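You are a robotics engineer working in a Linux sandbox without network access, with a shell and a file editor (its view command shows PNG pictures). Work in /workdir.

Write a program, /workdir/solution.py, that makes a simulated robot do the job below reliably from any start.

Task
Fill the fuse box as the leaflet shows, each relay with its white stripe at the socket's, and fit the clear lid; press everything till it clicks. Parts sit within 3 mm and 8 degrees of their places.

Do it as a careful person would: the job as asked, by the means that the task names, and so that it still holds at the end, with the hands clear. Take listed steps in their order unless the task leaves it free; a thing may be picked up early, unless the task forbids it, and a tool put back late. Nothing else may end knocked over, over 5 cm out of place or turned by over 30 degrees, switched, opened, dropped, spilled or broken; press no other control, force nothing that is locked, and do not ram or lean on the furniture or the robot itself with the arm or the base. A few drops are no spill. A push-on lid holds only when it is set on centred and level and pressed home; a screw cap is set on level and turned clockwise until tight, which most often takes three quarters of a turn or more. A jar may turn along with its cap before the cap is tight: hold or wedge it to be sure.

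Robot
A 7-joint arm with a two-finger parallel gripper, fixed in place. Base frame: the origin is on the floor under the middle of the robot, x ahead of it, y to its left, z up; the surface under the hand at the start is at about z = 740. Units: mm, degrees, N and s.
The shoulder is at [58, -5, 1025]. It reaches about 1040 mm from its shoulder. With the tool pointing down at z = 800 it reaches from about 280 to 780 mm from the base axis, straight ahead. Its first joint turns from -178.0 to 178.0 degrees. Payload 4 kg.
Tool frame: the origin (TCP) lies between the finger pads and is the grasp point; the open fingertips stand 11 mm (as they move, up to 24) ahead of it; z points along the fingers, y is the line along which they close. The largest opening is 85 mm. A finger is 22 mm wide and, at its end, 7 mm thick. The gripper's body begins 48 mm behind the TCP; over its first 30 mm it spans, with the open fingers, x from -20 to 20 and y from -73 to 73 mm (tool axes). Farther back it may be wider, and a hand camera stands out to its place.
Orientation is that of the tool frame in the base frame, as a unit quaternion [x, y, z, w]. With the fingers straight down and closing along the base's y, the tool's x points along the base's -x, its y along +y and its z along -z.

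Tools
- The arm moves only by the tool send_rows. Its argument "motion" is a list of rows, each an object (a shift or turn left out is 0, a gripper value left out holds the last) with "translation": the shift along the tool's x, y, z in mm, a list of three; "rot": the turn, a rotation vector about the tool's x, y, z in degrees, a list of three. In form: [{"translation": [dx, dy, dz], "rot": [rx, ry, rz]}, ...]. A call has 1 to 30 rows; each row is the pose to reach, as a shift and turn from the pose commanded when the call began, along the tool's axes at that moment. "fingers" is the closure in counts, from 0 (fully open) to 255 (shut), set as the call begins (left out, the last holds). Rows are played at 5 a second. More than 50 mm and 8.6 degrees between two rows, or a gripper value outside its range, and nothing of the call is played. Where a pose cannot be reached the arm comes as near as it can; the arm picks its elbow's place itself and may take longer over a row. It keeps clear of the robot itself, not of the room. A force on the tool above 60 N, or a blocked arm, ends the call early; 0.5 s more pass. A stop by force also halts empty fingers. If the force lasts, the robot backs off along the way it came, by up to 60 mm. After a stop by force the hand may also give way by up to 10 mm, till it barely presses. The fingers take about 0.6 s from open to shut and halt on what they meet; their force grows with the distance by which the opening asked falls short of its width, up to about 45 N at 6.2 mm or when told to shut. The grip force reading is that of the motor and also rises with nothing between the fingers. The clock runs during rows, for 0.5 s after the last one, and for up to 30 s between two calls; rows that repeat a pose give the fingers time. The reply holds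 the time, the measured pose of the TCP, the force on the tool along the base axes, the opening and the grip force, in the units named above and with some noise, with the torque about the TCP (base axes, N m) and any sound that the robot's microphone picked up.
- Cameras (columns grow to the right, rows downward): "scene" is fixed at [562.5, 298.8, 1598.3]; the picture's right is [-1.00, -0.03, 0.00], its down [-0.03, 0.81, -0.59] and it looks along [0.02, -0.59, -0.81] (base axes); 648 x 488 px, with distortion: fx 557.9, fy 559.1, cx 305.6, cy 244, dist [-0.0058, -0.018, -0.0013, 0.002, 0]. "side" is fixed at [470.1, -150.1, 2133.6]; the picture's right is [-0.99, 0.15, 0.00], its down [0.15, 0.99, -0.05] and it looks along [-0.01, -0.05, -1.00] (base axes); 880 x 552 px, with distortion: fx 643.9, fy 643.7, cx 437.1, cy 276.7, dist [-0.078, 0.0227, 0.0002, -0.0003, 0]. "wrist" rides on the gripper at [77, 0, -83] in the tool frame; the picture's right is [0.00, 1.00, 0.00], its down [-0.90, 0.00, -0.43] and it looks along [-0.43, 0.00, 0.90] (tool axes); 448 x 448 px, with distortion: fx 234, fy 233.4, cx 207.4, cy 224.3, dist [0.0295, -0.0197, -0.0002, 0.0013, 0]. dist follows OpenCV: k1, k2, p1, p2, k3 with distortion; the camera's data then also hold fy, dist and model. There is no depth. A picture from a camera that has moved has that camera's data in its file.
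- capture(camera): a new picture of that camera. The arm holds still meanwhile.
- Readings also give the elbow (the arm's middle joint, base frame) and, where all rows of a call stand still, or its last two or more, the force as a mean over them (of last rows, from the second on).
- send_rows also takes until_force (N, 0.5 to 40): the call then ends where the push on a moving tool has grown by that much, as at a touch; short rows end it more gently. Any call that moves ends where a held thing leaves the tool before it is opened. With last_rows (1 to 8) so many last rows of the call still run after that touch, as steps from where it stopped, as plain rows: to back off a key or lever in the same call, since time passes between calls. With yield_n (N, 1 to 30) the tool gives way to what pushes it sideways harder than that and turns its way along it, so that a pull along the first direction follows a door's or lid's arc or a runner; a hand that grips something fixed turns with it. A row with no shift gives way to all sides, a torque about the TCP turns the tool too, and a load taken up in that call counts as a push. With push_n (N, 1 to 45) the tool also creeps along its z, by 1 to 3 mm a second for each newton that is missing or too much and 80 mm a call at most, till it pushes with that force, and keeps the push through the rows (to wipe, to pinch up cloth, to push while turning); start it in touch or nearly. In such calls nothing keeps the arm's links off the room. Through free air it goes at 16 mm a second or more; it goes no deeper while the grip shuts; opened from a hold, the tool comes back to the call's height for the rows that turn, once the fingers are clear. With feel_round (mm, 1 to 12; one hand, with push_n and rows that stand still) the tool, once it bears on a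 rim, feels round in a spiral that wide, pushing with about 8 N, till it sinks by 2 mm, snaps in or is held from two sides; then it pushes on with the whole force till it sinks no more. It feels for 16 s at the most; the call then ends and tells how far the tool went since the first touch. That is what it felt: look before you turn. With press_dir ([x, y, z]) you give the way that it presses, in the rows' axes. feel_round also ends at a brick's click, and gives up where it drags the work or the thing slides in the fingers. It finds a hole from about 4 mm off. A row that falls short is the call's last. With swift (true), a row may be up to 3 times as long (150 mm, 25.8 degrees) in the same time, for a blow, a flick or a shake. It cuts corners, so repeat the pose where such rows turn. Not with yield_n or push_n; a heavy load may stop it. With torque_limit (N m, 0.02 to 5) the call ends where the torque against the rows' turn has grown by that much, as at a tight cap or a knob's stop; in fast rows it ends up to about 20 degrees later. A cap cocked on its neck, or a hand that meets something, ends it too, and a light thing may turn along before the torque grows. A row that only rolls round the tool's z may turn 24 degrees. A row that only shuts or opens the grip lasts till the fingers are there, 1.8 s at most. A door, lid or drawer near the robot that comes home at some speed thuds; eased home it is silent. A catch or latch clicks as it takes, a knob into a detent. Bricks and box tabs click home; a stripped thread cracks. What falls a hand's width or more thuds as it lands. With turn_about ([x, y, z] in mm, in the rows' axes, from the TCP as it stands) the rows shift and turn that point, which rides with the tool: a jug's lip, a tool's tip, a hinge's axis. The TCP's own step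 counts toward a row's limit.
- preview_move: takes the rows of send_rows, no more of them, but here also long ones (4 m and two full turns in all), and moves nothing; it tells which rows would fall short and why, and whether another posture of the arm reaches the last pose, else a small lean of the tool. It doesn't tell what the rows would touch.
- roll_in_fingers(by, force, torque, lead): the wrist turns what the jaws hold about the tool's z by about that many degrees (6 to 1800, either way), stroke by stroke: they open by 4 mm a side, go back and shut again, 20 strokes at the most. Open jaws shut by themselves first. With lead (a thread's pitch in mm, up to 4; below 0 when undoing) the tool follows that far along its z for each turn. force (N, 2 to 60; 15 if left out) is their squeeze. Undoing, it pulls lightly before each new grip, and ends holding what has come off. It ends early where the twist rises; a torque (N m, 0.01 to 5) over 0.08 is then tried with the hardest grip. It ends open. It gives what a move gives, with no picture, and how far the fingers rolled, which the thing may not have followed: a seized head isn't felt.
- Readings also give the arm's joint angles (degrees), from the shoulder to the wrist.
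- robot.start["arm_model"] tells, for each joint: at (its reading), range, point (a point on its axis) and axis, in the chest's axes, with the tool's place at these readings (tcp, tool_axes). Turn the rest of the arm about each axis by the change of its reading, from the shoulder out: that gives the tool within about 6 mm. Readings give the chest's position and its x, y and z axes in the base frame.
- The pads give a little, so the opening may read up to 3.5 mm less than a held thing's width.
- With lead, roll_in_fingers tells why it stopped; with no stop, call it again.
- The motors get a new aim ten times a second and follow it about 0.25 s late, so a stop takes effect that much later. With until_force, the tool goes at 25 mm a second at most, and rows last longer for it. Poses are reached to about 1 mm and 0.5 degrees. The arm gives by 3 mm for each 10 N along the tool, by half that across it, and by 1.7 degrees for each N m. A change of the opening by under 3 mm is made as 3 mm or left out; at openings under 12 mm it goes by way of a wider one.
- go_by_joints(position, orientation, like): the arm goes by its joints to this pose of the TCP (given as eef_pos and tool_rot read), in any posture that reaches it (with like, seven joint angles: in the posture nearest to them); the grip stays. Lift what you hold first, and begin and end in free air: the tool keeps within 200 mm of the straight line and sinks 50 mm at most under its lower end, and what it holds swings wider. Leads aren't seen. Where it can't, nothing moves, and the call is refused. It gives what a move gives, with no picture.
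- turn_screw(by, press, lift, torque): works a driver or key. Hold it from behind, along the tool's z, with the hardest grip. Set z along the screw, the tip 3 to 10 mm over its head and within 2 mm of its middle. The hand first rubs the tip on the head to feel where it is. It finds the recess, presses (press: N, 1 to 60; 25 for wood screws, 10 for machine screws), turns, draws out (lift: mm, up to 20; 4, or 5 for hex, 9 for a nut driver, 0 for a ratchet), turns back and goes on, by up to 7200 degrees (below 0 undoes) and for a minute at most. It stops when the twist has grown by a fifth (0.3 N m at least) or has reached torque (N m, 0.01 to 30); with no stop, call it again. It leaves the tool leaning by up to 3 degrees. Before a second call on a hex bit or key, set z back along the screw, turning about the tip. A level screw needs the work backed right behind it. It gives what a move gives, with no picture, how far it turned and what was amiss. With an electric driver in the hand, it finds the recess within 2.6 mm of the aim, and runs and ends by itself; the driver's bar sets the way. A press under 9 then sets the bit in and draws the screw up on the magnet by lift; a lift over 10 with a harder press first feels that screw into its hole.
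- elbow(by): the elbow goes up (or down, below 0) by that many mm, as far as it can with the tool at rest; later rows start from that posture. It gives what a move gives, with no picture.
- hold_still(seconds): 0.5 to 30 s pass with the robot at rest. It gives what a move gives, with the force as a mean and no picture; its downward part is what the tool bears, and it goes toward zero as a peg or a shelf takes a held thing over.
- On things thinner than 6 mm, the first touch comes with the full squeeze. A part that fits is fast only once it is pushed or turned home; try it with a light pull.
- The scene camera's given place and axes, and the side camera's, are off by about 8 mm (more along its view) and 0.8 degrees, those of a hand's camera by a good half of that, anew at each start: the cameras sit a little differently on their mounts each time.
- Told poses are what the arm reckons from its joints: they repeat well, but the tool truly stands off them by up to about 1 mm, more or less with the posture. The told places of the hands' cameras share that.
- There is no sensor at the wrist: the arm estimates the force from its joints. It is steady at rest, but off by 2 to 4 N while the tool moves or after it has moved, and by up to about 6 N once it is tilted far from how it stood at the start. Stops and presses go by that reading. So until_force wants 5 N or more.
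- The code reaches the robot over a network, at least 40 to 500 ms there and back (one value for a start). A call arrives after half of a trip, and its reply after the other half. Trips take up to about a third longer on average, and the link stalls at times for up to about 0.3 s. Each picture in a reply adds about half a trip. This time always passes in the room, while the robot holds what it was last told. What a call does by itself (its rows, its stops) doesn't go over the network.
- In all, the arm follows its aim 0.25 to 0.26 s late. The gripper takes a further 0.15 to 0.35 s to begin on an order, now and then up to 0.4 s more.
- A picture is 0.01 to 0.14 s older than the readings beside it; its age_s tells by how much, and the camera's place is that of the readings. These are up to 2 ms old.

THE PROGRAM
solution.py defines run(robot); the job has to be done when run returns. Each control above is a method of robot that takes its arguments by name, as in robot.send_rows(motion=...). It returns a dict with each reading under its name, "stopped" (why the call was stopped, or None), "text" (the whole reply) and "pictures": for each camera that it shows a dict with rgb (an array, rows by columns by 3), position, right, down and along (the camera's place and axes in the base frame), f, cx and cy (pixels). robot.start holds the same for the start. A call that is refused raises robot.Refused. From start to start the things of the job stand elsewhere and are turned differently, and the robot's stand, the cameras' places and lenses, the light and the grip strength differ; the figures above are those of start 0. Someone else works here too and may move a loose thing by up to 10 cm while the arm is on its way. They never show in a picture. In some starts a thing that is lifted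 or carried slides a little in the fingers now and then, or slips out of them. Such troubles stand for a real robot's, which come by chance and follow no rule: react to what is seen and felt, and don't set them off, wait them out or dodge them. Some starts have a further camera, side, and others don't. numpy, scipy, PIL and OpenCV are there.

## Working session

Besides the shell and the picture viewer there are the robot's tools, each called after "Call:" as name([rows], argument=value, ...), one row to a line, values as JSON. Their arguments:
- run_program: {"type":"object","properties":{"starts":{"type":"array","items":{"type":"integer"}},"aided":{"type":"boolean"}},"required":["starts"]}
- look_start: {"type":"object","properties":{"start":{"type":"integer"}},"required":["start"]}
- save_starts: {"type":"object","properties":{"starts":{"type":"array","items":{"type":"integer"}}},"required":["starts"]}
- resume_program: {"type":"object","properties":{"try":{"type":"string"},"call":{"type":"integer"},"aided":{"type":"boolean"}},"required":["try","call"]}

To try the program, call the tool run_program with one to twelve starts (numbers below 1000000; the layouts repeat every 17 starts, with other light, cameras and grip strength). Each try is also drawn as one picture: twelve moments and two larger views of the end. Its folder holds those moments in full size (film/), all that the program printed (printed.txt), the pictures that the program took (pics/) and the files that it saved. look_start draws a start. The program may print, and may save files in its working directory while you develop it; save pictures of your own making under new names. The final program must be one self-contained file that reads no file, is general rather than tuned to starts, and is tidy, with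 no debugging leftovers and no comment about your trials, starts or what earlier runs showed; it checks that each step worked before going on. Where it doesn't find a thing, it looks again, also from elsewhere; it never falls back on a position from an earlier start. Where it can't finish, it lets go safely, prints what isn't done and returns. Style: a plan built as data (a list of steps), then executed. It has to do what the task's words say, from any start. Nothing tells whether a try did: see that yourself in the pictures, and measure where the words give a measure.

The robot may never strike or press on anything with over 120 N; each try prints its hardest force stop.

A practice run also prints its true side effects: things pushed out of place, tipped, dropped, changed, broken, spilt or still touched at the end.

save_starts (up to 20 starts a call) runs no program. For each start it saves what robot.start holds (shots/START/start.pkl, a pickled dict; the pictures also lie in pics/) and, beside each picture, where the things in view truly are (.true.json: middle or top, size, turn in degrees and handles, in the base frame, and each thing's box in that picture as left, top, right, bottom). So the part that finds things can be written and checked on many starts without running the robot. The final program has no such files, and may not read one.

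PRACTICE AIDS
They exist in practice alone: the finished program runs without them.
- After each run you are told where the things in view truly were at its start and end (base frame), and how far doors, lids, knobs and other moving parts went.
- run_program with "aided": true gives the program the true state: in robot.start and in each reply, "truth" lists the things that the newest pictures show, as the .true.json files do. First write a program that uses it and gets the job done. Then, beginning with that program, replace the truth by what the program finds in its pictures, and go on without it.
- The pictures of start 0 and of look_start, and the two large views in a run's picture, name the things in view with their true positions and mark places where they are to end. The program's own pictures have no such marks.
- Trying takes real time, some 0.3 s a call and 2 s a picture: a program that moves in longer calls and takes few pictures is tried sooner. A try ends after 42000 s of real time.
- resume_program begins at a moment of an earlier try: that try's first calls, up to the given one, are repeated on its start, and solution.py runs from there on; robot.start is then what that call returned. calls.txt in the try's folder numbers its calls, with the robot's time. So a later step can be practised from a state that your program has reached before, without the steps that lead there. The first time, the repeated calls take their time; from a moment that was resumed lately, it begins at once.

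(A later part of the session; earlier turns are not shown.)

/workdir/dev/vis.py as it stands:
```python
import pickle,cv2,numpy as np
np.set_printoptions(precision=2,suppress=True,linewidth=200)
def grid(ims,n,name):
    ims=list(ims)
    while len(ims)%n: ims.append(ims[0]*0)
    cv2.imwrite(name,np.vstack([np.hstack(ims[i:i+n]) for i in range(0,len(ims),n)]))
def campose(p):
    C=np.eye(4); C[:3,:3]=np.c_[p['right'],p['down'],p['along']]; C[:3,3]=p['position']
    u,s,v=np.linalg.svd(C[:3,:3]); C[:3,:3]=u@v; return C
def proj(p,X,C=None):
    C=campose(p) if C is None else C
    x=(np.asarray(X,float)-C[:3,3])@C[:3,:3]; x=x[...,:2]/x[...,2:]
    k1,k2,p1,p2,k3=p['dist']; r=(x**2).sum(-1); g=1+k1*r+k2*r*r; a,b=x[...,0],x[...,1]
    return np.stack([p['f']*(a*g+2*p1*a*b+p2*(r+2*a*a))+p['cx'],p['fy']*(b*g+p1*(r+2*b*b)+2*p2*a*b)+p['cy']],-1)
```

```bash
cd /workdir && cat src/c_pictures.py src/d_things.py
```

```text
# ---------------------------------------------------------------- pictures

# Each paint's tint, as log(red / green) and log(blue / green), less that of the board.
TINTS = {"red": (0.95, 0.03), "pink": (0.26, 0.29), "blue": (-0.56, 0.58), "green": (-0.85, -0.34),
         "yellow": (0.0, -1.0), "orange": (0.45, -0.65), "grey": (-0.10, 0.18), "brass": (0.08, -0.6)}


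def sample(image, pixels):
    """Interpolated values of an image at pixels (..., 2)."""
    flat = pixels.reshape(-1, 2).astype(np.float32)
    padded = np.resize(flat, (len(flat) // 1024 + 1, 1024, 2))
    values = cv2.remap(image, padded, None, cv2.INTER_LINEAR, borderMode=cv2.BORDER_REPLICATE)
    return values.reshape(-1, *image.shape[2:])[:len(flat)].reshape(pixels.shape[:-1] + image.shape[2:])


def ramp(values, low, high):
    return np.clip((values - low) / (high - low), 0, 1)


def tint(rgb):
    logs = np.log(rgb + 8)
    return logs[..., ::2] - logs[..., 1:2]


class View:
    """One picture and the camera that took it."""

    def __init__(self, picture, board_tint=None):
        self.rgb = np.asarray(picture["rgb"], np.float32)
        self.focal = np.array([picture["f"], picture.get("fy", picture["f"])])
        self.centre = np.array([picture["cx"], picture["cy"]])
        self.dist = np.array(picture.get("dist", np.zeros(5)), float)
        axes = np.column_stack([picture["right"], picture["down"], picture["along"]])
        self.pose = frame(Rotation.from_matrix(axes).as_matrix(), picture["position"])
        self.board_tint = board_tint
        self.clear = np.zeros(self.rgb.shape[:2], np.float32)
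        self.clear[3:-3, 3:-3] = 1
        self.paints = {}

    @property
    def eye(self):
        return self.pose[:3, 3]

    def pixels(self, points):
        """Where points, given in the camera's frame, lie in the picture."""
        depth = np.maximum(points[..., 2], 1.0)
        x, y = np.clip(points[..., 0] / depth, -1.3, 1.3), np.clip(points[..., 1] / depth, -1.3, 1.3)
        k1, k2, p1, p2, k3 = self.dist
        r = x * x + y * y
        gain = 1 + r * (k1 + r * (k2 + r * k3))
        return np.stack([x * gain + 2 * p1 * x * y + p2 * (r + 2 * x * x),
                         y * gain + 2 * p2 * x * y + p1 * (r + 2 * y * y)], -1) * self.focal + self.centre

    def project(self, points):
        return self.pixels(apply(inverse(self.pose), points))

    def on_level(self, pixels, height):
        """The points at that height that the pixels show."""
        ideal = cv2.undistortPoints((np.reshape(pixels, (-1, 1, 2)) - self.centre) / self.focal, np.eye(3), self.dist)
        rays = np.column_stack([ideal[:, 0], np.ones(len(ideal))]) @ self.pose[:3, :3].T
        return self.eye + rays * (height - self.eye[2]) / np.minimum(rays[:, 2:], -1e-3)

    def shows(self, points):
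        return sample(self.clear, self.project(points)) > 0.99

    def cover(self, solids):
        """Marks the pixels that these cuboids take up as not to be used."""
        for corners in solids.at(inverse(self.pose)).corners():
            if corners[:, 2].max() > 0:
                outline = cv2.convexHull(np.round(self.pixels(corners)).astype(np.int32))
                cv2.fillConvexPoly(self.clear, outline, 0.0)

    def without(self, solids):
        view = copy.copy(self)
        view.clear = self.clear.copy()
        view.cover(solids)
        return view

    def relative_tint(self, rgb, colour):
        """As a complex number: 0 for the board's tint and 1 for that of the paint."""
        return (tint(rgb) - self.board_tint) @ (1, 1j) / complex(*TINTS[colour])

    def paint(self, colour):
        """For each pixel, from 0 to 1, how much it looks like that paint."""
        if colour not in self.paints:
            ratio = self.relative_tint(cv2.GaussianBlur(self.rgb, (0, 0), 0.7), colour)
            likeness = ramp(ratio.real, 0.3, 0.6) * ramp(np.abs(np.angle(ratio, deg=True)), 28, 18)
            if colour == "grey":
                likeness *= ramp(ratio.real, 2.2, 1.8)
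            self.paints[colour] = likeness.astype(np.float32)
        return self.paints[colour]

    def printed(self, colour):
        """The same for that paint together with the white labels and print on it."""
        if (colour, "printed") not in self.paints:
            either = np.maximum(self.paint(colour), self.paint("grey"))
            self.paints[colour, "printed"] = cv2.morphologyEx(either, cv2.MORPH_CLOSE, np.ones((5, 5), np.uint8))
        return self.paints[colour, "printed"]

    def find_edges(self, shape, seen, reach, colour=None, hiders=Solids()):
        """Looks across the edges of the shape, at the pose seen in the camera's frame, for the true ones.

        With a colour it looks only for the outline of that paint.
        """
        points, lines = apply(seen, shape.edge_points), shape.edge_lines @ seen[:3, :3].T
        pixels = self.pixels(points)
        along = self.pixels(points + lines) - pixels
        solids = shape.solids.at(seen)
        usable = (sample(self.clear, pixels) > 0.99) & (np.hypot(*along.T) > 0.15)
        usable &= ~(solids.grown(-0.15) + hiders.at(seen)).hide(np.zeros(3), points)
        aside = unit(np.cross(lines, points)) * 0.3
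        left, right = (solids.hide(np.zeros(3), 2 * (points + k * aside)) for k in (-1, 1))
        index = np.flatnonzero(usable & (left != right) if colour else usable)
        pixels, along = pixels[index], unit(along[index])
        across = along[:, ::-1] * (1, -1) * np.where(right[index], 1, -1)[:, None]
        steps = np.arange(-reach - 1, reach + 1.01, 0.25)
        line = pixels[:, None] + steps[:, None] * across[:, None]
        image = self.paint(colour) if colour else self.rgb
        profile = np.mean([sample(image, line + k * along[:, None]) for k in (-1.0, 0.0, 1.0)], 0)
        change = profile[:, 6:] - profile[:, :-6]
        slope = 150 * np.maximum(change, 0) if colour else np.linalg.norm(change, axis=-1)
        peak = (slope[:, 1:-1] >= slope[:, 2:]) & (slope[:, 1:-1] >= slope[:, :-2])
        merit = peak * slope[:, 1:-1] * np.exp(-(steps[4:-4] / reach) ** 2) * (sample(self.clear, line[:, 4:-4]) > 0.99)
        row, best = np.arange(len(index)), merit.argmax(1)
        before, strength, after = (slope[row, best + k] for k in range(3))
        offset = steps[4:-4][best] + 0.125 * (after - before) / np.maximum(2 * strength - before - after, 1e-3)
        weight = (merit[row, best] > 0) * strength ** 2 / (strength ** 2 + 25 ** 2)
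        return index, pixels + np.clip(offset, -reach, reach)[:, None] * across, across, weight


class Shape:
    """Cuboids and flat marks, with points along their edges."""

    def __init__(self, spans, marks=(), spacing=2.0):
        self.solids = Solids.spans(*spans)
        points, lines = [], []
        for span in np.array([*spans, *marks], float).reshape(-1, 3, 2):
            for axis, (low, high) in enumerate(span):
                count = round((high - low) / spacing)
                stations = [sorted({*limits}) for limits in span]
                stations[axis] = low + (np.arange(count) + 0.5) * (high - low) / max(count, 1)
                points += list(itertools.product(*stations))
                lines += [np.eye(3)[axis]] * (len(points) - len(lines))
        self.edge_points, self.edge_lines = np.array(points), np.array(lines)


def fit_edges(shape, views, relate, spread, passes, hiders=Solids()):
    """Fits values x so that the shape, at the poses relate(x) in the cameras' frames, meets the pictures' edges.

    A pass is a reach in pixels and a colour or None. Returns x and the share of the edges that is borne out.
    """
    x, prior = np.zeros(len(spread)), np.diag(1 / np.square(spread))
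    for reach, colour in passes:
        found = [view.find_edges(shape, seen, reach, colour, hiders) for view, seen in zip(views, relate(x))]
        weight = np.concatenate([match[3] for match in found])

        def misses(values):
            return np.concatenate([((view.pixels(apply(seen, shape.edge_points[index])) - pixels) * across).sum(1)
                                   for view, seen, (index, pixels, across, _) in zip(views, relate(values), found)])

        miss = misses(x)
        slopes = np.column_stack([(misses(x + 0.01 * step) - miss) / 0.01 for step in np.eye(len(x))])
        for _ in range(4):
            trust = weight / (1 + (miss / (0.3 * reach)) ** 2)
            step = np.linalg.solve(slopes.T * trust @ slopes + prior, slopes.T @ (trust * miss) + prior @ x)
            x, miss = x - step, miss - slopes @ step
    return x, (weight * np.exp(-miss ** 2)).sum() / max(len(weight), 20)


# ---------------------------------------------------------------- the things of the job

# The box's frame lies under its middle on the board; x runs along the rows and y from the fuses to the relays.
RELAY_SOCKETS = [(x, 27) for x in (-57, -19, 19, 57)]
FUSE_SOCKETS = [(x, -26) for x in range(-66, 67, 22)]
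BOX = Shape([(-102, 102, -64, 64, 0.5, 8), (-85, 85, -52, 52, 8, 25), (-81.5, 81.5, -48.5, 48.5, 25, 31)]
            + [(x - 17.1, x + 17.1, y - 17.1, y + 17.1, 31, 56) for x, y in RELAY_SOCKETS]
            + [(x - 9.8, x + 9.8, y - 8.8, y + 8.8, 31, 41.5) for x, y in FUSE_SOCKETS],
            marks=[mark for x, y in RELAY_SOCKETS for mark in (
                (x - 11.1, x + 11.1, y - 17.3, y - 15.3, 56, 56), (x - 11.1, x + 11.1, y - 17.3, y - 17.3, 46.5, 56))],
            spacing=3.0)
TABLE_LEVEL = 740.0
BOARD_THICKNESS = 9.0
BOARD = Solids.spans((-355, 355, -160, 130, -100, 0))
GROUND = BOARD + Solids.spans((-900, 900, -450, 400, -100, -BOARD_THICKNESS))
LEAFLET = Solids.spans((-240, 220, 148, 400, 0, 100), (-240, 220, 190, 400, 0, 200), (-240, 220, 240, 400, 0, 270))
FENCE = Solids.spans((-900, 900, 340, 500, 0, 900), (590, 900, -900, 900, 0, 900))
WORK_AREA = np.array([(-520, -330), (520, 138)])

QUARTER_TURNS = [frame(matrix.round()) for matrix in Rotation.create_group("O").as_matrix()]


def face_points(xs, ys, zs):
    return np.array(list(itertools.product(xs, ys, zs)), float)


def facing(view, pose, points, normal):
    """How squarely the view sees these points of a face of the part; 0 for those that are hidden."""
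    cosine = unit(apply(inverse(pose), view.eye) - points.mean(0)) @ normal
    return max(cosine - 0.12, 0) * view.shows(apply(pose, points))


def fuse_marks(colour, views, pose):
    """How well the pictures show the label on the end where this pose has it, and none on the other."""
    if colour == "grey":
        return pose[2, 2]
    score, dividing = 0.0, 0.62 if colour == "pink" else 0.32
    for view, side in itertools.product(views, (-1, 1)):
        label = face_points((-3, 0, 3), (-2.5, 0, 2.5), [12 * side])
        depth = view.relative_tint(sample(view.rgb, view.project(apply(pose, label))).mean(0), colour).real
        score += side * facing(view, pose, label, side * Z).mean() * np.clip((dividing - depth) / 0.25, -1, 1)
    return score


def relay_marks(colour, views, pose):
    """How well the pictures show the stripe and the pins where this pose has them."""
    along = range(-8, 9, 4)
    faces = ((Z, face_points(along, [-11.4], [12.5]), face_points(range(-11, 12, 2), range(-11, 12, 2), [12.5])),
             (-Y, face_points(along, [-14], [9.5]), face_points(range(-11, 12, 2), [-14], range(-10, 11, 2))))
    pins = np.array([(x, y, z) for x, y in ((-8.5, 0), (8.5, 0), (0, 8.5), (0, -8)) for z in (-15, -18, -21)], float)
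    score = 0.0
    for view in views:
        for normal, stripe, face in faces:
            light, usual = (np.log(sample(view.rgb, view.project(apply(pose, points))).min(-1) + 8)
                            for points in (stripe, face))
            white = ramp(light - np.median(usual), 0.1, 0.4)
            score += (facing(view, pose, stripe, normal) * (white - 0.3)).mean()
        pixels = view.project(apply(pose, pins))
        shown = ~RELAY.solids.hide(apply(inverse(pose), view.eye), pins) * sample(view.clear, pixels)
        own = sample(view.paint(colour), pixels)
        if pose[2, 2] < -0.7:
            score += 2 * (shown * (0.7 - own)).mean()
        else:
            own *= colour != "grey"
            score += 2 * (shown * (sample(view.paint("brass"), pixels) * (1 - own) - 0.2 - 0.3 * own)).mean()
    return score


class Kind(Shape):
    """A kind of loose part. Its frame lies in the middle of its body, the first cuboid, with z to its top.

    It is home with its frame at the height seat, at any of the given turns about z; way_in higher it would rest on
    the socket's rim, and hover higher it is clear of all in the box. A grip is a cuboid, the axis across which it is
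    taken and an extra cost. read_marks tells its sides apart.
    """

    def __init__(self, name, spans, seat, way_in, hover, turns, grips, spacing, marks=(), pins=(), read_marks=None):
        super().__init__(spans, marks, spacing)
        self.name, self.turns, self.grips, self.read_marks = name, turns, grips, read_marks
        self.seat, self.way_in, self.hover, self.top = seat, way_in, hover, spans[-1][-1]
        self.plain = Shape(spans, spacing=spacing)
        self.whole = Solids.spans(*spans, *pins)
        self.half = self.solids.halves[0]
        points, normals, areas = [], [], []
        for axis, side in itertools.product(range(3), (-1, 1)):
            counts = np.maximum(np.round(self.half / spacing), 1).astype(int)
            stations = [(np.arange(n) + 0.5) / n * 2 * h - h for n, h in zip(counts, self.half)]
            stations[axis] = [side * self.half[axis]]
            face = list(face_points(*stations))
            points += face
            normals += [side * np.eye(3)[axis]] * len(face)
            areas += [4 * self.half.prod() / self.half[axis] / len(face)] * len(face)
        self.skin, self.normals, self.areas = np.array(points), np.array(normals), np.array(areas)


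FUSE_BODY = (-7, 7, -6, 6, -12, 12)
RELAY_BODY = (-14, 14, -14, 14, -12.5, 12.5)
LID_HANDLE = (-24, 24, -7, 7, 24.2, 39.8)
FUSE = Kind("fuse", [FUSE_BODY], seat=44.0, way_in=10.0, hover=34.0, turns=(0, 180), spacing=1.6,
            grips=[(FUSE_BODY, axis, 0) for axis in range(3)],
            marks=[(-5.75, 5.75, -4.85, 4.85, 12, 12)], read_marks=fuse_marks)
RELAY = Kind("relay", [RELAY_BODY], seat=56.3, way_in=12.0, hover=36.0, turns=(0,), spacing=2.4,
             grips=[(RELAY_BODY, 0, 0), (RELAY_BODY, 1, 0), ((-10, 10, -10, 10, -23.5, 12.5), 2, 8)],
             marks=[(-11, 11, -14, -8.8, 12.5, 12.5), (-11, 11, -14, -14, 6.3, 12.5)],
             pins=[(-9.5, 9.5, -11.5, 9.5, -23.5, -12.5)], read_marks=relay_marks)
LID = Kind("lid", [(-85, 85, -52, 52, -24.2, 24.2), LID_HANDLE], seat=50.0, way_in=6.0, hover=52.0,
           turns=(0, 180), spacing=6.0, grips=[(LID_HANDLE, 1, 0), (LID_HANDLE, 0, 1)])
KINDS = {"red": [FUSE], "pink": [FUSE], "green": [FUSE], "yellow": [FUSE], "blue": [RELAY, FUSE],
         "orange": [RELAY], "grey": [LID, RELAY, FUSE]}


@dataclass(eq=False)
class Part:
    kind: Kind
    colour: str
    pose: np.ndarray
    fitted: bool = False

    def __str__(self):
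        return "lid" if self.kind is LID else f"{self.colour} {self.kind.name}"

    @property
    def place(self):
        return self.pose[:3, 3]

    @property
    def solids(self):
        return self.kind.whole.at(self.pose)


def solids_of(parts):
    return sum((part.solids for part in parts), Solids())


def coverage(kind, colour, views, poses):
    """For each pose, how many pixels under the part show its paint less those that do not, and how many could.

    Faces that look sideways take on the table's tint, so there a missing paint counts for little.
    """
    poses = np.reshape(poses, (-1, 4, 4))
    strict = 0.15 + 0.85 * ramp(poses[:, 2, :3] @ kind.normals.T, 0.2, 0.7)
    score, most = np.zeros(len(poses)), np.zeros(len(poses))
    for view in views:
        seen = inverse(view.pose) @ poses
        points = kind.skin @ seen[:, :3, :3].transpose(0, 2, 1) + seen[:, None, :3, 3]
        square = -(kind.normals @ seen[:, :3, :3].transpose(0, 2, 1) * points).sum(-1)
        pixels = view.pixels(points)
        area = np.maximum(square, 0) * kind.areas * view.focal.prod() / np.maximum(points[..., 2], 30) ** 3
        area *= sample(view.clear, pixels)
        painted, printed = sample(view.paint(colour), pixels), sample(view.printed(colour), pixels)
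        score += (area * (0.3 * painted + 0.7 * printed - strict * (1 - printed))).sum(1)
        most += (area * np.maximum(strict, printed)).sum(1)
    return score, np.maximum(most, 1)


def likeness(part, views):
    """From -1 to 1: how much the pictures look like the part at its pose; 0 where they do not show the place."""
    score, most = coverage(part.kind, part.colour, views, part.pose)
    return score[0] / (most[0] + 20)


def search(kind, colour, views, poses, spread):
    """Improves the poses by trial, in ever finer steps; returns the few best."""
    chance, poses = np.random.default_rng(0), np.array(poses)
    for scale in 0.75 ** np.arange(9):
        steps = chance.normal(size=(len(poses), max(400 // len(poses), 6), 6)) * spread * scale
        steps[:, 0] = 0
        steps = nudge(steps)
        tries = steps @ poses[:, None]
        tries[..., :3, 3] = poses[:, None, :3, 3] + steps[..., :3, 3]
        scores = coverage(kind, colour, views, tries)[0].reshape(len(poses), -1)
        order = np.argsort(-scores.max(1))[:max(len(poses) * 2 // 3, 6)]
        poses = tries[order, scores.argmax(1)[order]]
    return poses


def sharpen(shape, views, pose, spread=(3, 3, 3, 8, 8, 8), reaches=(3, 2, 1.5), axes=np.eye(4), hiders=Solids()):
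    """Moves and turns the shape, along the given axes, until its edges meet those in the pictures."""
    centre = frame(axes[:3, :3], pose[:3, 3])
    attitude = inverse(centre) @ pose
    x, support = fit_edges(shape, views, lambda x: [inverse(v.pose) @ centre @ nudge(x) @ attitude for v in views],
                           spread, [(reach, None) for reach in reaches], hiders.at(inverse(pose)))
    return centre @ nudge(x) @ attitude, support


def borne_out(part, view):
    """Whether the picture shows the part at its pose, give or take a little."""
    pose, support = sharpen(part.kind, [view], part.pose, (1, 1, 0.5, 0.5, 0.5, 2), (3, 2, 1.5))
    return apart(pose, part.pose)[0] < 3 and support + 0.25 * likeness(part, [view]) > 0.35


def fit_part(kind, views, pose, ground):
    """The better of a free fit and one that rests flat on the ground, with its support."""
    free, support = sharpen(kind, views, pose)
    gap = kind.whole.gap(ground, free)[0]
    fits = [(free, support - 0.05 - 0.2 * ramp(gap, 2, 8) - 0.6 * ramp(-gap, 2, 10))]
    axis = pose[:3, np.abs(pose[2, :3]).argmax()]
    axis = axis * np.sign(axis[2])
    flat = swung(pose, axis, Z)
    level = flat[2, 3] + 100 - ground.depths(flat[:3, 3] + 100 * Z, -Z[None]).min()
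    drop = kind.whole.at(flat).corners()[..., 2].min() - level
    if angle(axis, Z) < 20 and abs(drop) < 8:
        fits.append(sharpen(kind, views, raised(flat, -drop), (3, 3, 0.4, 0.01, 0.01, 6), (4, 3, 2, 1.5)))
    return max(fits, key=lambda fit: fit[1])


def lookalikes(kind, colour, views, pose):
    """The ways to turn the part that leave its outline nearly the same; of those that only the marks tell, the best."""
    groups = {}
    for quarter in QUARTER_TURNS:
        sizes = np.abs(quarter[:3, :3]) @ kind.half
        if np.abs(sizes - kind.half).max() <= 2:
            groups.setdefault((*sizes, *quarter[:3, 2]), []).append(pose @ quarter)
    return [max(group, key=lambda option: kind.read_marks(colour, views, option)) for group in groups.values()]


def locate(kind, colour, views, place, ground):
    """Finds a part near the place; returns it and the share of its edges that is borne out."""
    if kind is LID:
        starts = [frame(None, place) @ turn(Z, yaw) for yaw in range(0, 180, 10)]
        fits = [sharpen(kind, views, pose, (8, 8, 5, 3, 3, 5), (7, 5, 3, 2))
                for pose in search(kind, colour, views, starts, (15, 15, 5, 1, 1, 6))]
        pose, support = fit_part(kind, views, max(fits, key=lambda fit: fit[1])[0], ground)
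        return Part(kind, colour, pose), support
    starts = [frame(None, place) @ turn(Z, yaw) @ attitude
              for attitude in (np.eye(4), turn(X, 90), turn(Y, 90)) for yaw in range(0, 180, 15)]
    fits = [sharpen(kind.plain, views, pose, reaches=(reach, 3, 2, 1.5))
            for pose, reach in zip(search(kind, colour, views, starts, (5, 5, 5, 10, 10, 12)), (3, 7) * 3)]
    rough = max(fits, key=lambda fit: fit[1])[0]
    fits = [fit_part(kind, views, pose, ground) for pose in lookalikes(kind, colour, views, rough)]
    pose, support = max(fits, key=lambda fit: kind.read_marks(colour, views, fit[0]) + 5 * fit[1])
    return Part(kind, colour, pose), support
```

```bash
cd /workdir && cat src/e_bench.py; cat dev/trace.py dev/tr.sh dev/ed.py dev/build.sh
```

```text
# ---------------------------------------------------------------- looking over the bench

def box_guesses(view, level, robot_place):
    """Where the picture shows a dark oblong like the box on lighter, warmer ground: (merit, frame), best first."""
    cell = 4.0
    xs, ys = np.meshgrid(np.arange(-300, 1000, cell), np.arange(-950, 950, cell))
    points = np.dstack([xs, ys, np.full_like(xs, level + 20)])
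    logs = np.log(sample(cv2.GaussianBlur(view.rgb, (0, 0), 1.0), view.project(points)) + 20)
    light = 2 * logs[..., 0] - logs[..., 2]
    shown = view.shows(points).astype(np.float32)
    around = np.dstack(np.meshgrid(*[np.arange(-45, 46) * cell] * 2))

    def statistics(region):
        kernel = (region / region.sum()).astype(np.float32)
        share, first, second = (cv2.filter2D(shown * light ** k, -1, kernel, borderType=cv2.BORDER_CONSTANT)
                                for k in range(3))
        mean = first / np.maximum(share, 0.01)
        return share, mean, np.sqrt(np.maximum(second / np.maximum(share, 0.01) - mean ** 2, 0))

    merit, yaws = np.zeros_like(xs), np.zeros_like(xs)
    for yaw in range(0, 180, 5):
        sizes = np.abs(around @ turn(Z, yaw)[:2, :2])
        inner = statistics((sizes < (98, 60)).all(-1))
        ring = statistics((sizes < (135, 97)).all(-1) & ~(sizes < (108, 70)).all(-1))
        score = (ring[1] - inner[1] - ring[2] - 0.5 * inner[2]) * ramp(np.minimum(inner[0], ring[0]), 0.5, 0.9)
        merit, yaws = np.maximum(merit, score), np.where(score > merit, yaw, yaws)
    guesses = []
    while len(guesses) < 2 and merit.max() > 0.15:
        best = np.unravel_index(merit.argmax(), merit.shape)
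        box = frame(None, (xs[best], ys[best], level)) @ turn(Z, yaws[best])
        guesses.append((merit[best], box if apply(inverse(box), robot_place)[1] < 0 else box @ turn(Z, 180)))
        merit[np.hypot(xs - xs[best], ys - ys[best]) < 150] = 0
    return guesses


def largest_patch(views, colour, box):
    """The largest patch of that paint within the work area, as (area, place, view, pixel mask), or None."""
    best = None
    for view in views:
        count, labels, stats, centres = cv2.connectedComponentsWithStats(
            (view.paint(colour) * view.clear > 0.5).astype(np.uint8))
        if count < 2:
            continue
        places = view.on_level(centres[1:], box[2, 3] + 10)
        rays = places - view.eye
        areas = stats[1:, cv2.CC_STAT_AREA] * (rays @ view.pose[:3, 2]) ** 3 / np.linalg.norm(rays, axis=1)
        local = apply(inverse(box), places)[:, :2]
        inside = ((local > WORK_AREA[0]) & (local < WORK_AREA[1])).all(1) & (np.hypot(*rays.T[:2]) < -1.5 * rays[:, 2])
        areas *= inside / view.focal.prod()
        index = areas.argmax()
        if areas[index] > (best[0] if best else 90):
            best = areas[index], places[index], view, labels == index + 1
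    return best


def camera_stances():
    """Camera attitudes about a point at the origin, each with the direction from the point to the camera."""
    attitudes, directions = [], []
    for azimuth, elevation in itertools.product(range(0, 360, 20), (50, 64, 80)):
        aim = turn(Z, azimuth) @ turn(Y, -90 - elevation)
        for roll, pitch, pan in itertools.product(range(0, 360, 30), (0, -18), (-18, 0, 18)):
            attitudes.append(aim @ turn(Z, roll) @ turn(X, pitch) @ turn(Y, pan))
            directions.append(-aim[:3, 2])
    return np.array(attitudes), np.array(directions)


class Bench:
    """What the cameras tell: where the box and the parts are, and what the hand must keep clear of."""

    # A look: x and y of the aim in the box's frame, the hand's spin and tilt, and the camera's distance.
    FIRST_LOOK = (0, 0, 0, 35, 430)
    BOX_LOOKS = [(0, 0, 0, 25, 200), (0, -20, -80, 0, 200), (0, -10, -50, 25, 200),
                 (0, -10, 50, 25, 200), (0, -20, 80, 0, 200)]
    SURVEYS = [[(x, y, 0, 25, 270) for y, way in ((-190, 1), (-20, -1)) for x in range(-340, 341, 170)[::way]],
               [(x, y, spin, 15, 230) for y, way, spin in ((-230, 1, 40), (-90, -1, -40), (50, 1, 0))
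                for x in range(-420, 421, 140)[::way]]]

    def __init__(self, robot, arm):
        self.robot, self.arm = robot, arm
        self.stances = camera_stances()
        self.mount, self.camera_offsets, self.board_tint = CAMERA, [], None
        self.box, self.parts, self.clutter, self.surveyed = None, [], Solids(), False

    def obstacles(self, but=None):
        if self.box is None:
            return Solids.spans((-1500, 1500, -1500, 1500, 0, TABLE_LEVEL + 270))
        fixed = GROUND + LEAFLET + FENCE + BOX.solids
        if not self.surveyed:
            fixed += Solids.spans((-900, 900, -450, 400, 0, 70))
        others = [part for part in self.parts if part is not but]
        return (fixed.at(self.box) + self.clutter + solids_of(part for part in others if part.fitted)
                + solids_of(part for part in others if not part.fitted).grown(0.7))

    def look(self, pose=None):
        """A picture from the wrist, with the hand masked out; if a pose is given, from there."""
        if pose is not None:
            self.arm.travel(pose, self.obstacles())
        view = View(self.robot.capture(camera="wrist")["pictures"]["wrist"], self.board_tint)
        self.camera_offsets.append(view.eye - (self.arm.pose @ CAMERA)[:3, 3])
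        tool = frame(None, -np.median(self.camera_offsets, 0)) @ view.pose @ inverse(CAMERA)
        view.pose = tool @ self.mount
        view.cover((fingertips(self.arm.opening).grown(0.5) + knuckles(self.arm.opening) + PALM).at(tool))
        return view

    def overlook(self, box, looks):
        """The pictures from those of the looks that the arm can take."""
        self.arm.grip(FULL_OPENING)
        views = []
        for x, y, spin, tilt, distance in looks:
            aim = frame(None, apply(box, (x, y, 30)))
            outward = heading(aim[:3, 3] - self.arm.kinematics.shoulder)
            poses = np.array([aim @ frame((turn(Z, outward + spin + 180) @ DOWN @ turn(Y, tilt + more) @ self.mount)[:3, :3])
                              @ shift(z=-distance) @ inverse(self.mount) for more in (0, 10, -10, 20, -20, 30)])
            good = (self.arm.kinematics.ease(poses) < 5) & (hand(FULL_OPENING).gap(self.obstacles(), poses) > 15)
            if good.any():
                views.append(self.look(poses[good.argmax()]))
        return views

    # ---- the box

    def box_candidates(self):
        """Rough frames that may be the box's: from the start's pictures, then from looks around."""
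        shoulder, level = self.arm.kinematics.shoulder, TABLE_LEVEL + BOARD_THICKNESS
        views = [View(picture).without(hand(FULL_OPENING).at(self.arm.pose))
                 for name, picture in self.robot.start["pictures"].items() if name != "wrist"]
        guesses = [guess for view in views + [self.look()] for guess in box_guesses(view, level, shoulder)]
        yield from (box for _, box in sorted(guesses, key=lambda guess: -guess[0])[:2])
        for azimuth in (0, -35, -70, 35, 70):
            ahead = frame(None, (*shoulder[:2], level)) @ turn(Z, azimuth) @ shift(x=580)
            for view in self.overlook(ahead, [self.FIRST_LOOK]):
                yield from (box for _, box in box_guesses(view, level, shoulder)[:1])

    def fit_box(self, views, passes, mount_spread):
        """Corrects the box's frame and the camera's mount, and the views with it; returns the edges' support."""
        def relate(x):
            return [inverse(view.pose @ nudge(x[4:])) @ self.box @ nudge((*x[:3], 0, 0, x[3])) for view in views]

        x, support = fit_edges(BOX, views, relate, np.r_[10, 10, 10, 3, np.multiply((5, 5, 8, 1, 1, 1), mount_spread)],
                               passes, solids_of(part for part in self.parts if part.fitted).at(inverse(self.box)))
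        self.box, self.mount = self.box @ nudge((*x[:3], 0, 0, x[3])), self.mount @ nudge(x[4:])
        for view in views:
            view.pose = view.pose @ nudge(x[4:])
        return support

    def measure_box(self, rough):
        """Looks at a rough frame from many sides; returns the pictures if it is the box, else None."""
        self.box = None
        views = self.overlook(rough, [self.FIRST_LOOK])
        near = [box for view in views for _, box in box_guesses(view, rough[2, 3], self.arm.kinematics.shoulder)
                if apart(box, rough)[0] < 130]
        if not near:
            return None
        self.box = near[0]
        views += self.overlook(self.box, [(0, -30, 0, 20, 300)])
        around = apply(self.box, face_points(range(-100, 101, 10), (-115, -95, 85, 105), [0]))
        self.board_tint = np.median(tint(sample(views[-1].rgb, views[-1].project(around))), 0)
        for view in views:
            view.board_tint = self.board_tint
        outline = [(reach, "grey") for reach in (16, 10, 5, 3)]
        self.fit_box(views, outline, 0.01)
        views += self.overlook(self.box, self.BOX_LOOKS)
        support = self.fit_box(views, outline, 1.0) and self.fit_box(views, [(2.5, None), (2, None)], 0.5)
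        return views if len(views) > 3 and support > 0.25 else None

    def find_box(self):
        for rough in self.box_candidates():
            views = self.measure_box(rough)
            if views:
                views += self.overlook(self.box, self.SURVEYS[0])
                self.fit_box(views, [(reach, None) for reach in (2.5, 2, 1.5, 1.5)], 0.5)
                self.discover(views)
                self.surveyed = True
                return
            self.box, self.mount = None, CAMERA
        raise Trouble("the fuse box is nowhere to be seen")

    # ---- the parts

    def unhidden(self, views, place, colour, but=None):
        """The views that show the place, without the known things that stand before it or look alike."""
        def in_the_way(view):
            distance = np.linalg.norm(place - view.eye)
            return solids_of(part for part in self.parts if part is not but and (
                part.colour == colour or np.linalg.norm(part.place - view.eye) < distance)).grown(1.0)

        box = BOX.solids.at(self.box)
        around = place + 5 * CORNERS
        showing = []
        for view in views:
            if not box.hide(view.eye, around).all() and angle(view.eye - place, Z) < 75:
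                view = view.without(in_the_way(view))
                if view.shows(around).mean() > 0.3:
                    showing.append(view)
        return sorted(showing, key=lambda view: np.linalg.norm(place - view.eye))[:4]

    def identify(self, kinds, colour, views, place):
        """The part of one of these kinds that the views show near the place, or None."""
        found = []
        for kind in kinds if views else ():
            part, support = locate(kind, colour, views, place, GROUND.at(self.box))
            if support > 0.22 and likeness(part, views) > 0.6 - 1.2 * support:
                found.append((coverage(kind, colour, views, part.pose)[0][0], part))
        return max(found, key=lambda entry: entry[0])[1] if found else None

    def discover(self, views):
        """Forgets loose parts that the views show to be gone, and takes in what they show that is not known."""
        for part in [part for part in self.parts if not part.fitted]:
            showing = self.unhidden(views, part.place, part.colour, part)
            if len(showing) > 1 and not any(borne_out(part, view) for view in showing):
                self.parts.remove(part)
        known = solids_of(self.parts).grown(4) + self.clutter + LEAFLET.at(self.box)
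        unknown = [view.without(known) for view in views]
        for colour, kinds in KINDS.items():
            if colour == "grey":
                unknown = [view.without(BOX.solids.grown(3).at(self.box)) for view in unknown]
            while patch := largest_patch(unknown, colour, self.box):
                area, place, source, mask = patch
                source.clear[mask] = 0
                fitting = [kind for kind in kinds if 0.2 < area / (4 * kind.half[0] * kind.half[2]) < 4.5]
                part = self.identify(fitting, colour, self.unhidden(views, place, colour), place)
                if part:
                    self.parts.append(part)
                    blot = part.solids.grown(4)
                elif area > 4000 and colour != "grey":
                    blot = self.add_clutter(source, mask)
                else:
                    blot = Solids([frame(None, place)], [(8, 8, 8)])
                for view in unknown:
                    view.cover(blot)

    def add_clutter(self, view, mask):
        """Takes a big patch for a foreign thing, to be kept clear of."""
        outline = np.argwhere(mask)[::7, ::-1].astype(float)
        local = apply(inverse(self.box), view.on_level(outline, self.box[2, 3] + 20))
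        (x0, y0, _), (x1, y1, _) = local.min(0), local.max(0)
        solid = Solids.spans((x0, x1, y0, y1, -BOARD_THICKNESS, 110)).at(self.box)
        self.clutter += solid
        return solid

    def survey(self, looks):
        self.discover(self.overlook(self.box, looks))

    def loose(self, kind, colour):
        """The loose parts of that sort; if none is known, it looks for one, ever more closely."""
        for looks in self.SURVEYS + [None]:
            parts = [part for part in self.parts if part.kind is kind and part.colour == colour and not part.fitted]
            if parts:
                return parts
            if looks:
                self.survey(looks)
        raise Trouble("it is nowhere to be seen")

    def close_views(self, part):
        """Pictures of the part from three sides; of one that lies, two face its ends."""
        attitudes, directions = self.stances
        cameras = attitudes.copy()
        cameras[:, :3, 3] = part.place + directions * (230 if part.kind is LID else 155)
        tools = cameras @ inverse(self.mount)
        joints, strain = self.arm.kinematics.strain(tools)
        good = np.flatnonzero(strain.min(1) < 6)
        obstacles = self.obstacles(but=part)
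        good = good[hand(FULL_OPENING).gap(obstacles + part.solids, tools[good], 25) > 20]
        hidden = np.mean([(obstacles.depths(corner, directions[good]).min(1) < 230)
                          for corner in part.solids[0].grown(-2).corners()[0]], 0)
        if abs(part.pose[2, 2]) < 0.7:
            azimuths = heading(part.pose[:3, 2]) + np.array([0, 90, 180])
            azimuths[1] += 180 * (turn(Z, azimuths[1])[:3, 0] @ (part.place - self.arm.kinematics.shoulder) > 0)
        else:
            azimuths = heading(part.place - self.arm.kinematics.shoulder) + np.array([70, 180, 290])
        self.arm.grip(FULL_OPENING)
        views, unused = [], np.ones(len(good), bool)
        for azimuth in azimuths:
            wanted = (turn(Z, azimuth) @ turn(Y, -50))[:3, 0]
            cost = (0.4 * strain[good] + np.abs(joints[good] - self.arm.joints).max(-1) / 90).min(1)
            cost += np.degrees(np.arccos(np.clip(directions[good] @ wanted, -1, 1))) / 12 + 8 * hidden
            if unused.any():
                best = good[np.where(unused, cost, np.inf).argmin()]
                views.append(self.look(tools[best]))
                unused &= directions[good] @ directions[best] < 0.92
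        return views

    def inspect(self, part):
        """Measures the part and its neighbours from close by."""
        views = self.close_views(part)
        neighbours = [other for other in self.parts if other is not part and not other.fitted
                      and other.kind is not LID and np.linalg.norm(other.place - part.place) < 55]
        for thing in neighbours + [part]:
            showing = self.unhidden(views, thing.place, thing.colour, thing)
            found = self.identify([thing.kind], thing.colour, showing, thing.place) if len(showing) > 1 else None
            if found and all(borne_out(found, view) for view in showing):
                thing.pose = found.pose
            elif thing is part:
                self.parts.remove(part)
        self.discover(views)
        if part not in self.parts:
            raise Trouble("it is not where it was")

    def confirm(self, part):
        """Checks by one more picture that the part is still at its place, and refines that."""
        for view in self.unhidden([self.look()], part.place, part.colour, part):
            if not borne_out(part, view):
                raise Trouble("it is no longer seen at its place")
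            part.pose = sharpen(part.kind, [view], part.pose, (0.7, 0.7, 0.3, 0.01, 0.01, 1))[0]

    def box_in(self, view):
        """The box's frame as this picture has it, which cancels the arm's error in this posture."""
        fitted = solids_of(part for part in self.parts if part.fitted)
        box, support = sharpen(BOX, [view.without(fitted.grown(1))], self.box, (0.6, 0.6, 0.3, 0.01, 0.01, 0.1), (2, 1.5, 1.5))
        return box

    def height_over(self, part, home):
        """By a new picture, how far the part stands above that pose in the box; None if it is not seen there."""
        view = self.look()
        error = self.box_in(view.without(part.solids.grown(3))) @ inverse(self.box)
        hiders = (BOX.solids.at(self.box) + solids_of(other for other in self.parts if other.fitted)).at(error)
        fits = [sharpen(part.kind, [view], raised(error @ home, lift), (0.3, 0.3, 3, 0.3, 0.3, 0.5), (2.5, 2, 1.5),
                        hiders=hiders) for lift in (0, 4, 8)]
        pose, support = max(fits, key=lambda fit: fit[1])
        return pose[2, 3] - (error @ home)[2, 3] if support > 0.2 else None

    def look_for_fallen(self, place):
        x, y, _ = apply(inverse(self.box), place)
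        self.survey([(x, y, spin, tilt, 220) for spin, tilt in ((0, 25), (-70, 5), (70, 5))])


# ---- dev trace (not part of the final program)
import pickle, time, traceback
_LOG = open("trace.txt", "w"); _T = {}; _PK = []
def _say(*a):
    print(f"[{_T['arm'].state['time_s']:.0f}]" if 'arm' in _T else '', *a, file=_LOG, flush=True)
def _f(v): return '(' + ','.join(f'{x:.1f}' for x in np.ravel(v)) + ')'
def _inbox(p):
    b = _T['job'].bench.box
    return p if b is None else apply(inverse(b), p)
def _cen(kind, pose): return apply(pose, {'fuse': (0, 0, 0), 'relay': (0, 0, -5.5), 'lid': (0, 0, 7.8)}[kind.name])
def _err(kind, colour, pose):
    name = {'lid': 'clear lid'}.get(kind.name, f'{colour} {kind.name}').replace('grey fuse', 'white fuse')
    c = _cen(kind, pose); L = [t for t in _T.get('truth', []) if t['name'] == name]
    s = f"{name} {_f(_inbox(c))} tilt {angle(pose[:3, 2], Z):.0f}"
    if L:
        t = min(L, key=lambda t: np.linalg.norm(t['centre'] - c))
        s += f" ERR {_f((c - t['centre']) @ _T['job'].bench.box[:3, :3])} tilt {t['tilt']} yaw {(heading(pose[:3, 0]) - t['yaw'] + 90) % 180 - 90:.0f}"
    return s
def _wrap(cls, name, after=None, before=None):
    f = getattr(cls, name)
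    def g(self, *a, **k):
        if before: before(self, *a, **k)
        try: r = f(self, *a, **k)
        except Trouble as e:
            if not getattr(e, 'said', 0): _say('TROUBLE in', name, e); e.said = 1
            raise
        if after: after(self, r, *a, **k)
        return r
    setattr(cls, name, g)
class _Robot:
    def __init__(s, r): s.r = r; s.start = r.start; s.Refused = r.Refused; s.n = 0
    def __getattr__(s, n):
        def call(**k):
            out = getattr(s.r, n)(**k); s.n += 1
            if n == 'capture':
                _T['truth'] = out.get('truth', []); _T['pic'] = out; _T['npic'] = _T.get('npic', 0) + 1
            elif out.get('heard') or out.get('stopped') or n != 'send_rows' or 'push_n' in k:
                _say('   ', f'#{s.n}', n, {a: b for a, b in k.items() if a in ('push_n', 'feel_round', 'until_force')}, _T.pop('level', ''), _f(_inbox(out['eef_pos'])), 'F', _f(out['wrist_force']), 'op', out['opening'], out.get('heard', ''), (out['stopped'] or '')[:70])
            return out
        return call
def _hold(tag):
    def f(job, r, *a, **k):
        h = job.hold
        if h: _say('  ', tag, f"#{job.arm.robot.n} pic{_T['npic']}", _err(h.part.kind, h.part.colour, job.arm.pose @ h.in_hand), 'op', job.arm.opening, 'shift', _f(h.in_hand[:3, 3] - _T['ih'][:3, 3]), f"{apart(h.in_hand, _T['ih'])[1]:.1f}")
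        if h: _PK.append(dict(tag=tag, pic=_T['pic'], view=r.pose, tool=job.arm.pose, mount=job.bench.mount, ih=_T['ih'], fit=h.in_hand, kind=h.part.kind.name, colour=h.part.colour, opening=job.arm.opening, tint=job.bench.board_tint, box=job.bench.box, n=_T['npic']))
    return f
def _picked(job, r, part, move): _T['ih'] = job.hold.in_hand.copy()
_wrap(Job, '__init__', lambda j, r, *a: _T.update(job=j, arm=j.arm))
_wrap(Bench, 'fit_box', lambda b, r, *a: _say('fit_box', f'{r:.2f}', _f(b.box[:3, 3]), f'{heading(b.box[:, 0]):.2f}', 'mount', _f((inverse(CAMERA) @ b.mount)[:3, 3]), _f(rotation_vector(inverse(CAMERA) @ b.mount))))
_wrap(Bench, 'find_box', lambda b, r: [_say('   found', p, _f(_inbox(_cen(p.kind, p.pose))), f'{angle(p.pose[:3, 2], Z):.0f}') for p in b.parts] + [_say('clutter', _f(_inbox(c[:3, 3])), _f(h)) for c, h in zip(b.clutter.frames, b.clutter.halves)])
_wrap(Bench, 'survey', lambda b, r, l: _say('SURVEY', [f'{p}{_f(_inbox(p.place))}' for p in b.parts if not p.fitted]))
_wrap(Bench, 'inspect', lambda b, r, p: _say('  inspect', f"#{b.robot.n} pic{_T['npic']}", _err(p.kind, p.colour, p.pose), len(b.parts)))
_wrap(Bench, 'confirm', lambda b, r, p: _say('  confirm', f"pic{_T['npic']}", _err(p.kind, p.colour, p.pose)))
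_wrap(Bench, 'box_in', lambda b, r, v: _say('   box_in', _f((inverse(b.box) @ r)[:3, 3])))
_wrap(Job, 'pick', _picked, lambda j, p, m: _say('  pick', f"cost {m.cost:.1f} w {m.width} op {m.opening_before} tilt {angle((p.pose @ m.grasp)[:3, 2], -Z):.0f}>{angle((m.goal @ m.grasp)[:3, 2], -Z):.0f} to {_f(_inbox(m.goal[:3, 3]))} up {m.goal[2, 2]:.0f} short {m.short}"))
_wrap(Job, 'carry', _hold('carry'))
_wrap(Job, 'release', None, lambda j, o: _say('  release', _f(_inbox(_cen(j.hold.part.kind, j.arm.pose @ j.hold.in_hand)))))
_wrap(Job, 'set_in', lambda j, r, s, f: _say('  set_in', r, _f(apply(inverse(j.bench.box), (j.arm.pose @ j.hold.in_hand)[:3, 3] - s[:3, 3] + j.bench.box[:3, 3]))))
_wrap(Bench, 'height_over', lambda b, r, p, h: _say('  height', f"pic{_T['npic']}", r if r is None else f'{r:.1f}', _err(p.kind, p.colour, h)))
_wrap(Job, 'press_with_fingertips', None, lambda j, p, h: _say('  FINGERTIPS'))
_wrap(Arm, 'press', None, lambda a, f: _T.update(level=f))
_LK = []
def _looked(b, v, *a):
    _LK.append(dict(n=_T['npic'], call=b.robot.n, pose=v.pose.copy(), mount=b.mount, opening=b.arm.opening, tint=b.board_tint, box=b.box, truth=_T['truth'], cam={k: x for k, x in _T['pic']['pictures']['wrist'].items() if k != 'rgb'},
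                    parts=[(p.kind.name, p.colour, p.pose.copy(), p.fitted, bool(_T['job'].hold and _T['job'].hold.part is p)) for p in b.parts]))
_wrap(Bench, 'look', _looked)
_wrap(Job, 'do', None, lambda j, s: _say('STEP', s.title))
_wrap(Job, 'advance'); _wrap(Job, 'recover'); _wrap(Arm, 'travel')
_run = run
def run(robot):
    t = time.process_time(); r = _Robot(robot)
    try: _run(r)
    except Exception:
        _say(traceback.format_exc()); print(traceback.format_exc()[-600:])
    print(f"calls {r.n} pictures {_T.get('npic')} cpu {time.process_time() - t:.0f}")
    pickle.dump(_PK, open('holds.pkl', 'wb')); pickle.dump(_LK, open('looks.pkl', 'wb'))
#!/bin/sh
# tr.sh RUN FROM_PATTERN LINES
grep -v "   found\|fit_box\|box_in\|release (" /workdir/runs/$1*/trace.txt | sed 's/send_rows //; s/stopped in row [0-9]*: the force on the tool changed.*/touch/; s/until_force/uf/; s/  */ /g' | sed -n "/$2/,\$p" | head -${3:-40} | cut -c1-${4:-150}
def sub(path, old, new):
    path = '/workdir/' + path
    s = open(path).read()
    assert s.count(old) == 1, (path, old[:70], s.count(old))
    open(path, 'w').write(s.replace(old, new))
def cut(path, start, end, new):
    """Replaces from start up to (not including) end; end None = to the file's end."""
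    path = '/workdir/' + path
    s = open(path).read()
    assert s.count(start) == 1, (path, start[:70], s.count(start))
    i = s.index(start); j = len(s) if end is None else s.index(end, i + 1)
    open(path, 'w').write(s[:i] + new + s[j:])
#!/bin/sh
cd /workdir
if [ "$1" = final ]; then cat src/*.py > solution.py; else cat src/*.py dev/trace.py > solution.py; fi
python -m py_compile solution.py && wc -l solution.py
```

```bash
cd /workdir && cat dev/plan_test.py dev/lib.py dev/layouts.py dev/show.py; ls runs | tail -20; nproc; free -g
```

```text
from layouts import *
class FakeArm: pass
def truthpart(t,B):
    col,k=t['name'].split(); kind={'fuse':FUSE,'relay':RELAY,'lid':LID}[k]; col={'white':'grey','clear':'grey'}.get(col,col)
    R=turn(Z,t['yaw'])@turn(X,t['tilt']) if k=='fuse' or t['tilt']!=90 else turn(Z,t['yaw'])@turn(X,90)
    P=frame(R[:3,:3],t['centre'])@shift(z={'fuse':0,'relay':5.5,'lid':-7.8}[k])
    g=kind.whole.gap(GROUND.at(B),P)[0]
    return Part(kind,col,raised(P,-g if abs(g)<2 else 0))
STEPS=[(RELAY,c,s) for c,s in zip(('grey','blue','grey','orange'),RELAY_SOCKETS)]+[(FUSE,c,s) for c,s in zip('yellow red green pink green blue pink'.split(),FUSE_SOCKETS)]+[(LID,'grey',(0,0))]
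if __name__=='__main__':
 pl=None
 for s in map(int,sys.argv[1:]):
    st,B,th=layout(s); arm=FakeArm(); arm.kinematics=Kinematics(st)
    b=Bench.__new__(Bench); b.arm=arm; b.box=B; b.clutter=Solids(); b.surveyed=True
    b.parts=[truthpart(t,B) for t in th if 'box' not in t['name'] and 'white' not in t['name'] and 'size' in t]+[Part(FUSE,'grey',B@shift(200,5,12))]
    if pl is None: pl=Planner(b)
    pl.bench=b; pl.kinematics=arm.kinematics; t0=time.time(); line=f'{s}:'
    for kind,col,xy in STEPS:
        part=min((p for p in b.parts if p.kind is kind and p.colour==col and not p.fitted),key=lambda p:np.linalg.norm(p.place-arm.kinematics.shoulder))
        line+=f' {col[:2]}{kind.name[0]}'
        for k in range(4):
            m=pl.into_socket(part,B@shift(*xy,kind.seat)); fin=m is not None
            m=m or pl.aside(part)
            if m is None: line+=' FAIL'; part.pose=B@shift(*xy,kind.seat); break
            tl=lambda P:angle((P@m.grasp)[:3,2],-Z)
            line+=f"[{m.cost:.0f} {tl(part.pose):.0f}>{tl(m.goal):.0f}"+('' if fin else '@%d,%d'%tuple(apply(inverse(B),m.goal[:3,3]).round()[:2])+('' if m.goal[2,2]>.9 else 'L'))+('S' if m.short else '')+('' if m.opening_before-m.width>17 else f' p{m.opening_before-m.width:.0f}')+']'
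            part.pose=m.goal
            if fin: break
        part.fitted=True
    print(line,f'{time.time()-t0:.0f}s',flush=True)
import sys,glob,pickle,time,json; sys.path.insert(0,'/workdir/dev')
from vis import grid
for f in sorted(glob.glob('/workdir/src/*.py')): exec(compile(open(f).read(),f,'exec'))
np.set_printoptions(precision=2,suppress=True,linewidth=200)
def toolpose(l): return frame(Rotation.from_quat(l['tool_rot']).as_matrix(),l['eef_pos'])
def draw(view,items,scale=3,crop=None):
    im=(view.rgb*(0.6+0.4*view.clear[...,None]))[...,::-1].astype(np.uint8)
    im=cv2.resize(im,None,fx=scale,fy=scale,interpolation=cv2.INTER_CUBIC)
    for shape,pose,col in items:
        seen=inverse(view.pose)@pose
        idx=view.find_edges(shape,seen,1.5)[0]
        for u in view.pixels(apply(seen,shape.edge_points[idx])):
            cv2.circle(im,tuple(np.round((u+.5)*scale-.5).astype(int).tolist()),0 if scale<3 else 1,col,-1)
    if crop is not None:
        c,r=crop; u=(view.project(c)+.5)*scale
        im=cv2.getRectSubPix(im,(int(2*r*scale),)*2,tuple(map(float,u)))
    return im
def handmask(op): return fingertips(op).grown(0.5)+knuckles(op)+PALM
def load(s):
    if s=='5b': log=[l for l in pickle.load(open('runs/004_start5/log.pkl','rb')) if l['tag']=='box']; B,th,_=pickle.load(open('data/5.pkl','rb'))
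    else: B,th,log=pickle.load(open(f'data/{s}.pkl','rb'))
    views=[View(l['pictures']['wrist']) for l in log]
    off=np.mean([v.eye-(toolpose(l)@CAMERA)[:3,3] for v,l in zip(views,log)],0)
    G=np.array([(x,y,0) for x in range(-100,101,10) for y in (-120,-100,85,100)],float)
    for v,l in zip(views,log): v.pose[:3,3]-=off; v.tag=l['tag']; v.log=l; v.cover(handmask(l["opening"]).at(v.pose@inverse(CAMERA)))
    t=np.median(tint(sample(views[0].rgb,views[0].project(apply(B,G)))),0)
    for v in views: v.board_tint=t
    return B,th,views,off
def loadc(s):
    B,th,views,off=load(s); x=pickle.load(open('dev/calib.pkl','rb'))[s]; M=nudge(x[4:])
    for v in views:
        v.pose=v.pose@M; v.clear[3:-3,3:-3]=1; v.cover(handmask(v.log["opening"]).at(v.pose@inverse(CAMERA@M)))
    for t in th: t['views']=[v for v in views if v.tag==t['name']+str(t['centre'])]
    return B@nudge(np.r_[x[:3],0,0,x[3]]),th,views

def compare(part,t,B=None):
    c=apply(part.pose,{'fuse':(0,0,0),'relay':(0,0,-5.5),'lid':(0,0,7.8)}[part.kind.name])
    d=c-t['centre']; tilt=angle(part.pose[:3,2],Z)
    ye=(heading(part.pose[:3,0])-t['yaw']+180)%360-180
    yz=(heading(part.pose[:3,2])-t['yaw']+180)%360-180
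    return d,tilt,ye,yz
from lib import *
def layout(s):
    st=pickle.load(open(f'shots/{s}/start.pkl','rb')); th={}
    for f in sorted(glob.glob(f'shots/{s}/pics/*.true.json')):
        j=json.load(open(f))
        for t in (j if isinstance(j,list) else j['things']): th[t['name']+str(t.get('centre'))]=t
    th=list(th.values())
    b=[t for t in th if t['name']=='engine fuse box']
    o=[t for t in th if t['name']=='orange relay'][0]
    B=frame(None,[*b[0]['centre'][:2],749])@turn(Z,b[0]['yaw']) if b else frame(None,[o['centre'][0],o['centre'][1],749])@turn(Z,o['yaw'])@shift(205,100)
    return st,B,th
if __name__=='__main__':
  for s in range(17):
    st,B,th=layout(s); K=Kinematics(st)
    print(s,'shoulder',apply(inverse(B),K.shoulder).round().astype(int).tolist(),'yaw',round(heading(B[:,0])),' '.join(f"{t['name'][:2]}{t['name'].split()[1][0]}({int(c[0])},{int(c[1])},{int(c[2])}|{int((t['yaw']-heading(B[:,0]))%360)}{'L' if t['tilt']==90 else 'U' if t['tilt']==180 else ''})" for t in th for c in [apply(inverse(B),t['centre']).round()] if 'box' not in t['name'] and 'white' not in t['name'] and 'size' in t))
import sys,glob,cv2,numpy as np
sys.path.insert(0,'/workdir/dev'); from vis import grid
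run=glob.glob(f'/workdir/runs/{sys.argv[1]}*')[0]
fs=sorted(f for f in glob.glob(run+'/pics/*wrist.png'))
off=len(fs)-int([l for l in open(run+'/printed.txt') if l.startswith('calls')][0].split()[3])
ims=[]
for n in map(int,sys.argv[2:]):
    im=cv2.imread(fs[n-1+off]); cv2.putText(im,str(n),(5,20),0,.7,(0,255,255),2); ims.append(im)
grid(ims,min(3,len(ims)),'/workdir/v/a.png')
012_start9
013_start9
014_start0
014_start14
014_start15
014_start5
015_start15
016_start15
017_start15
018_start15
019_start15
020_start15
021_start15
022_start15
023_start14
023_start15
023_start18
023_start19
023_start20
023_start23
2
               total        used        free      shared  buff/cache   available
Mem:               3           0           3           0           0           3
Swap:              0           0           0
```

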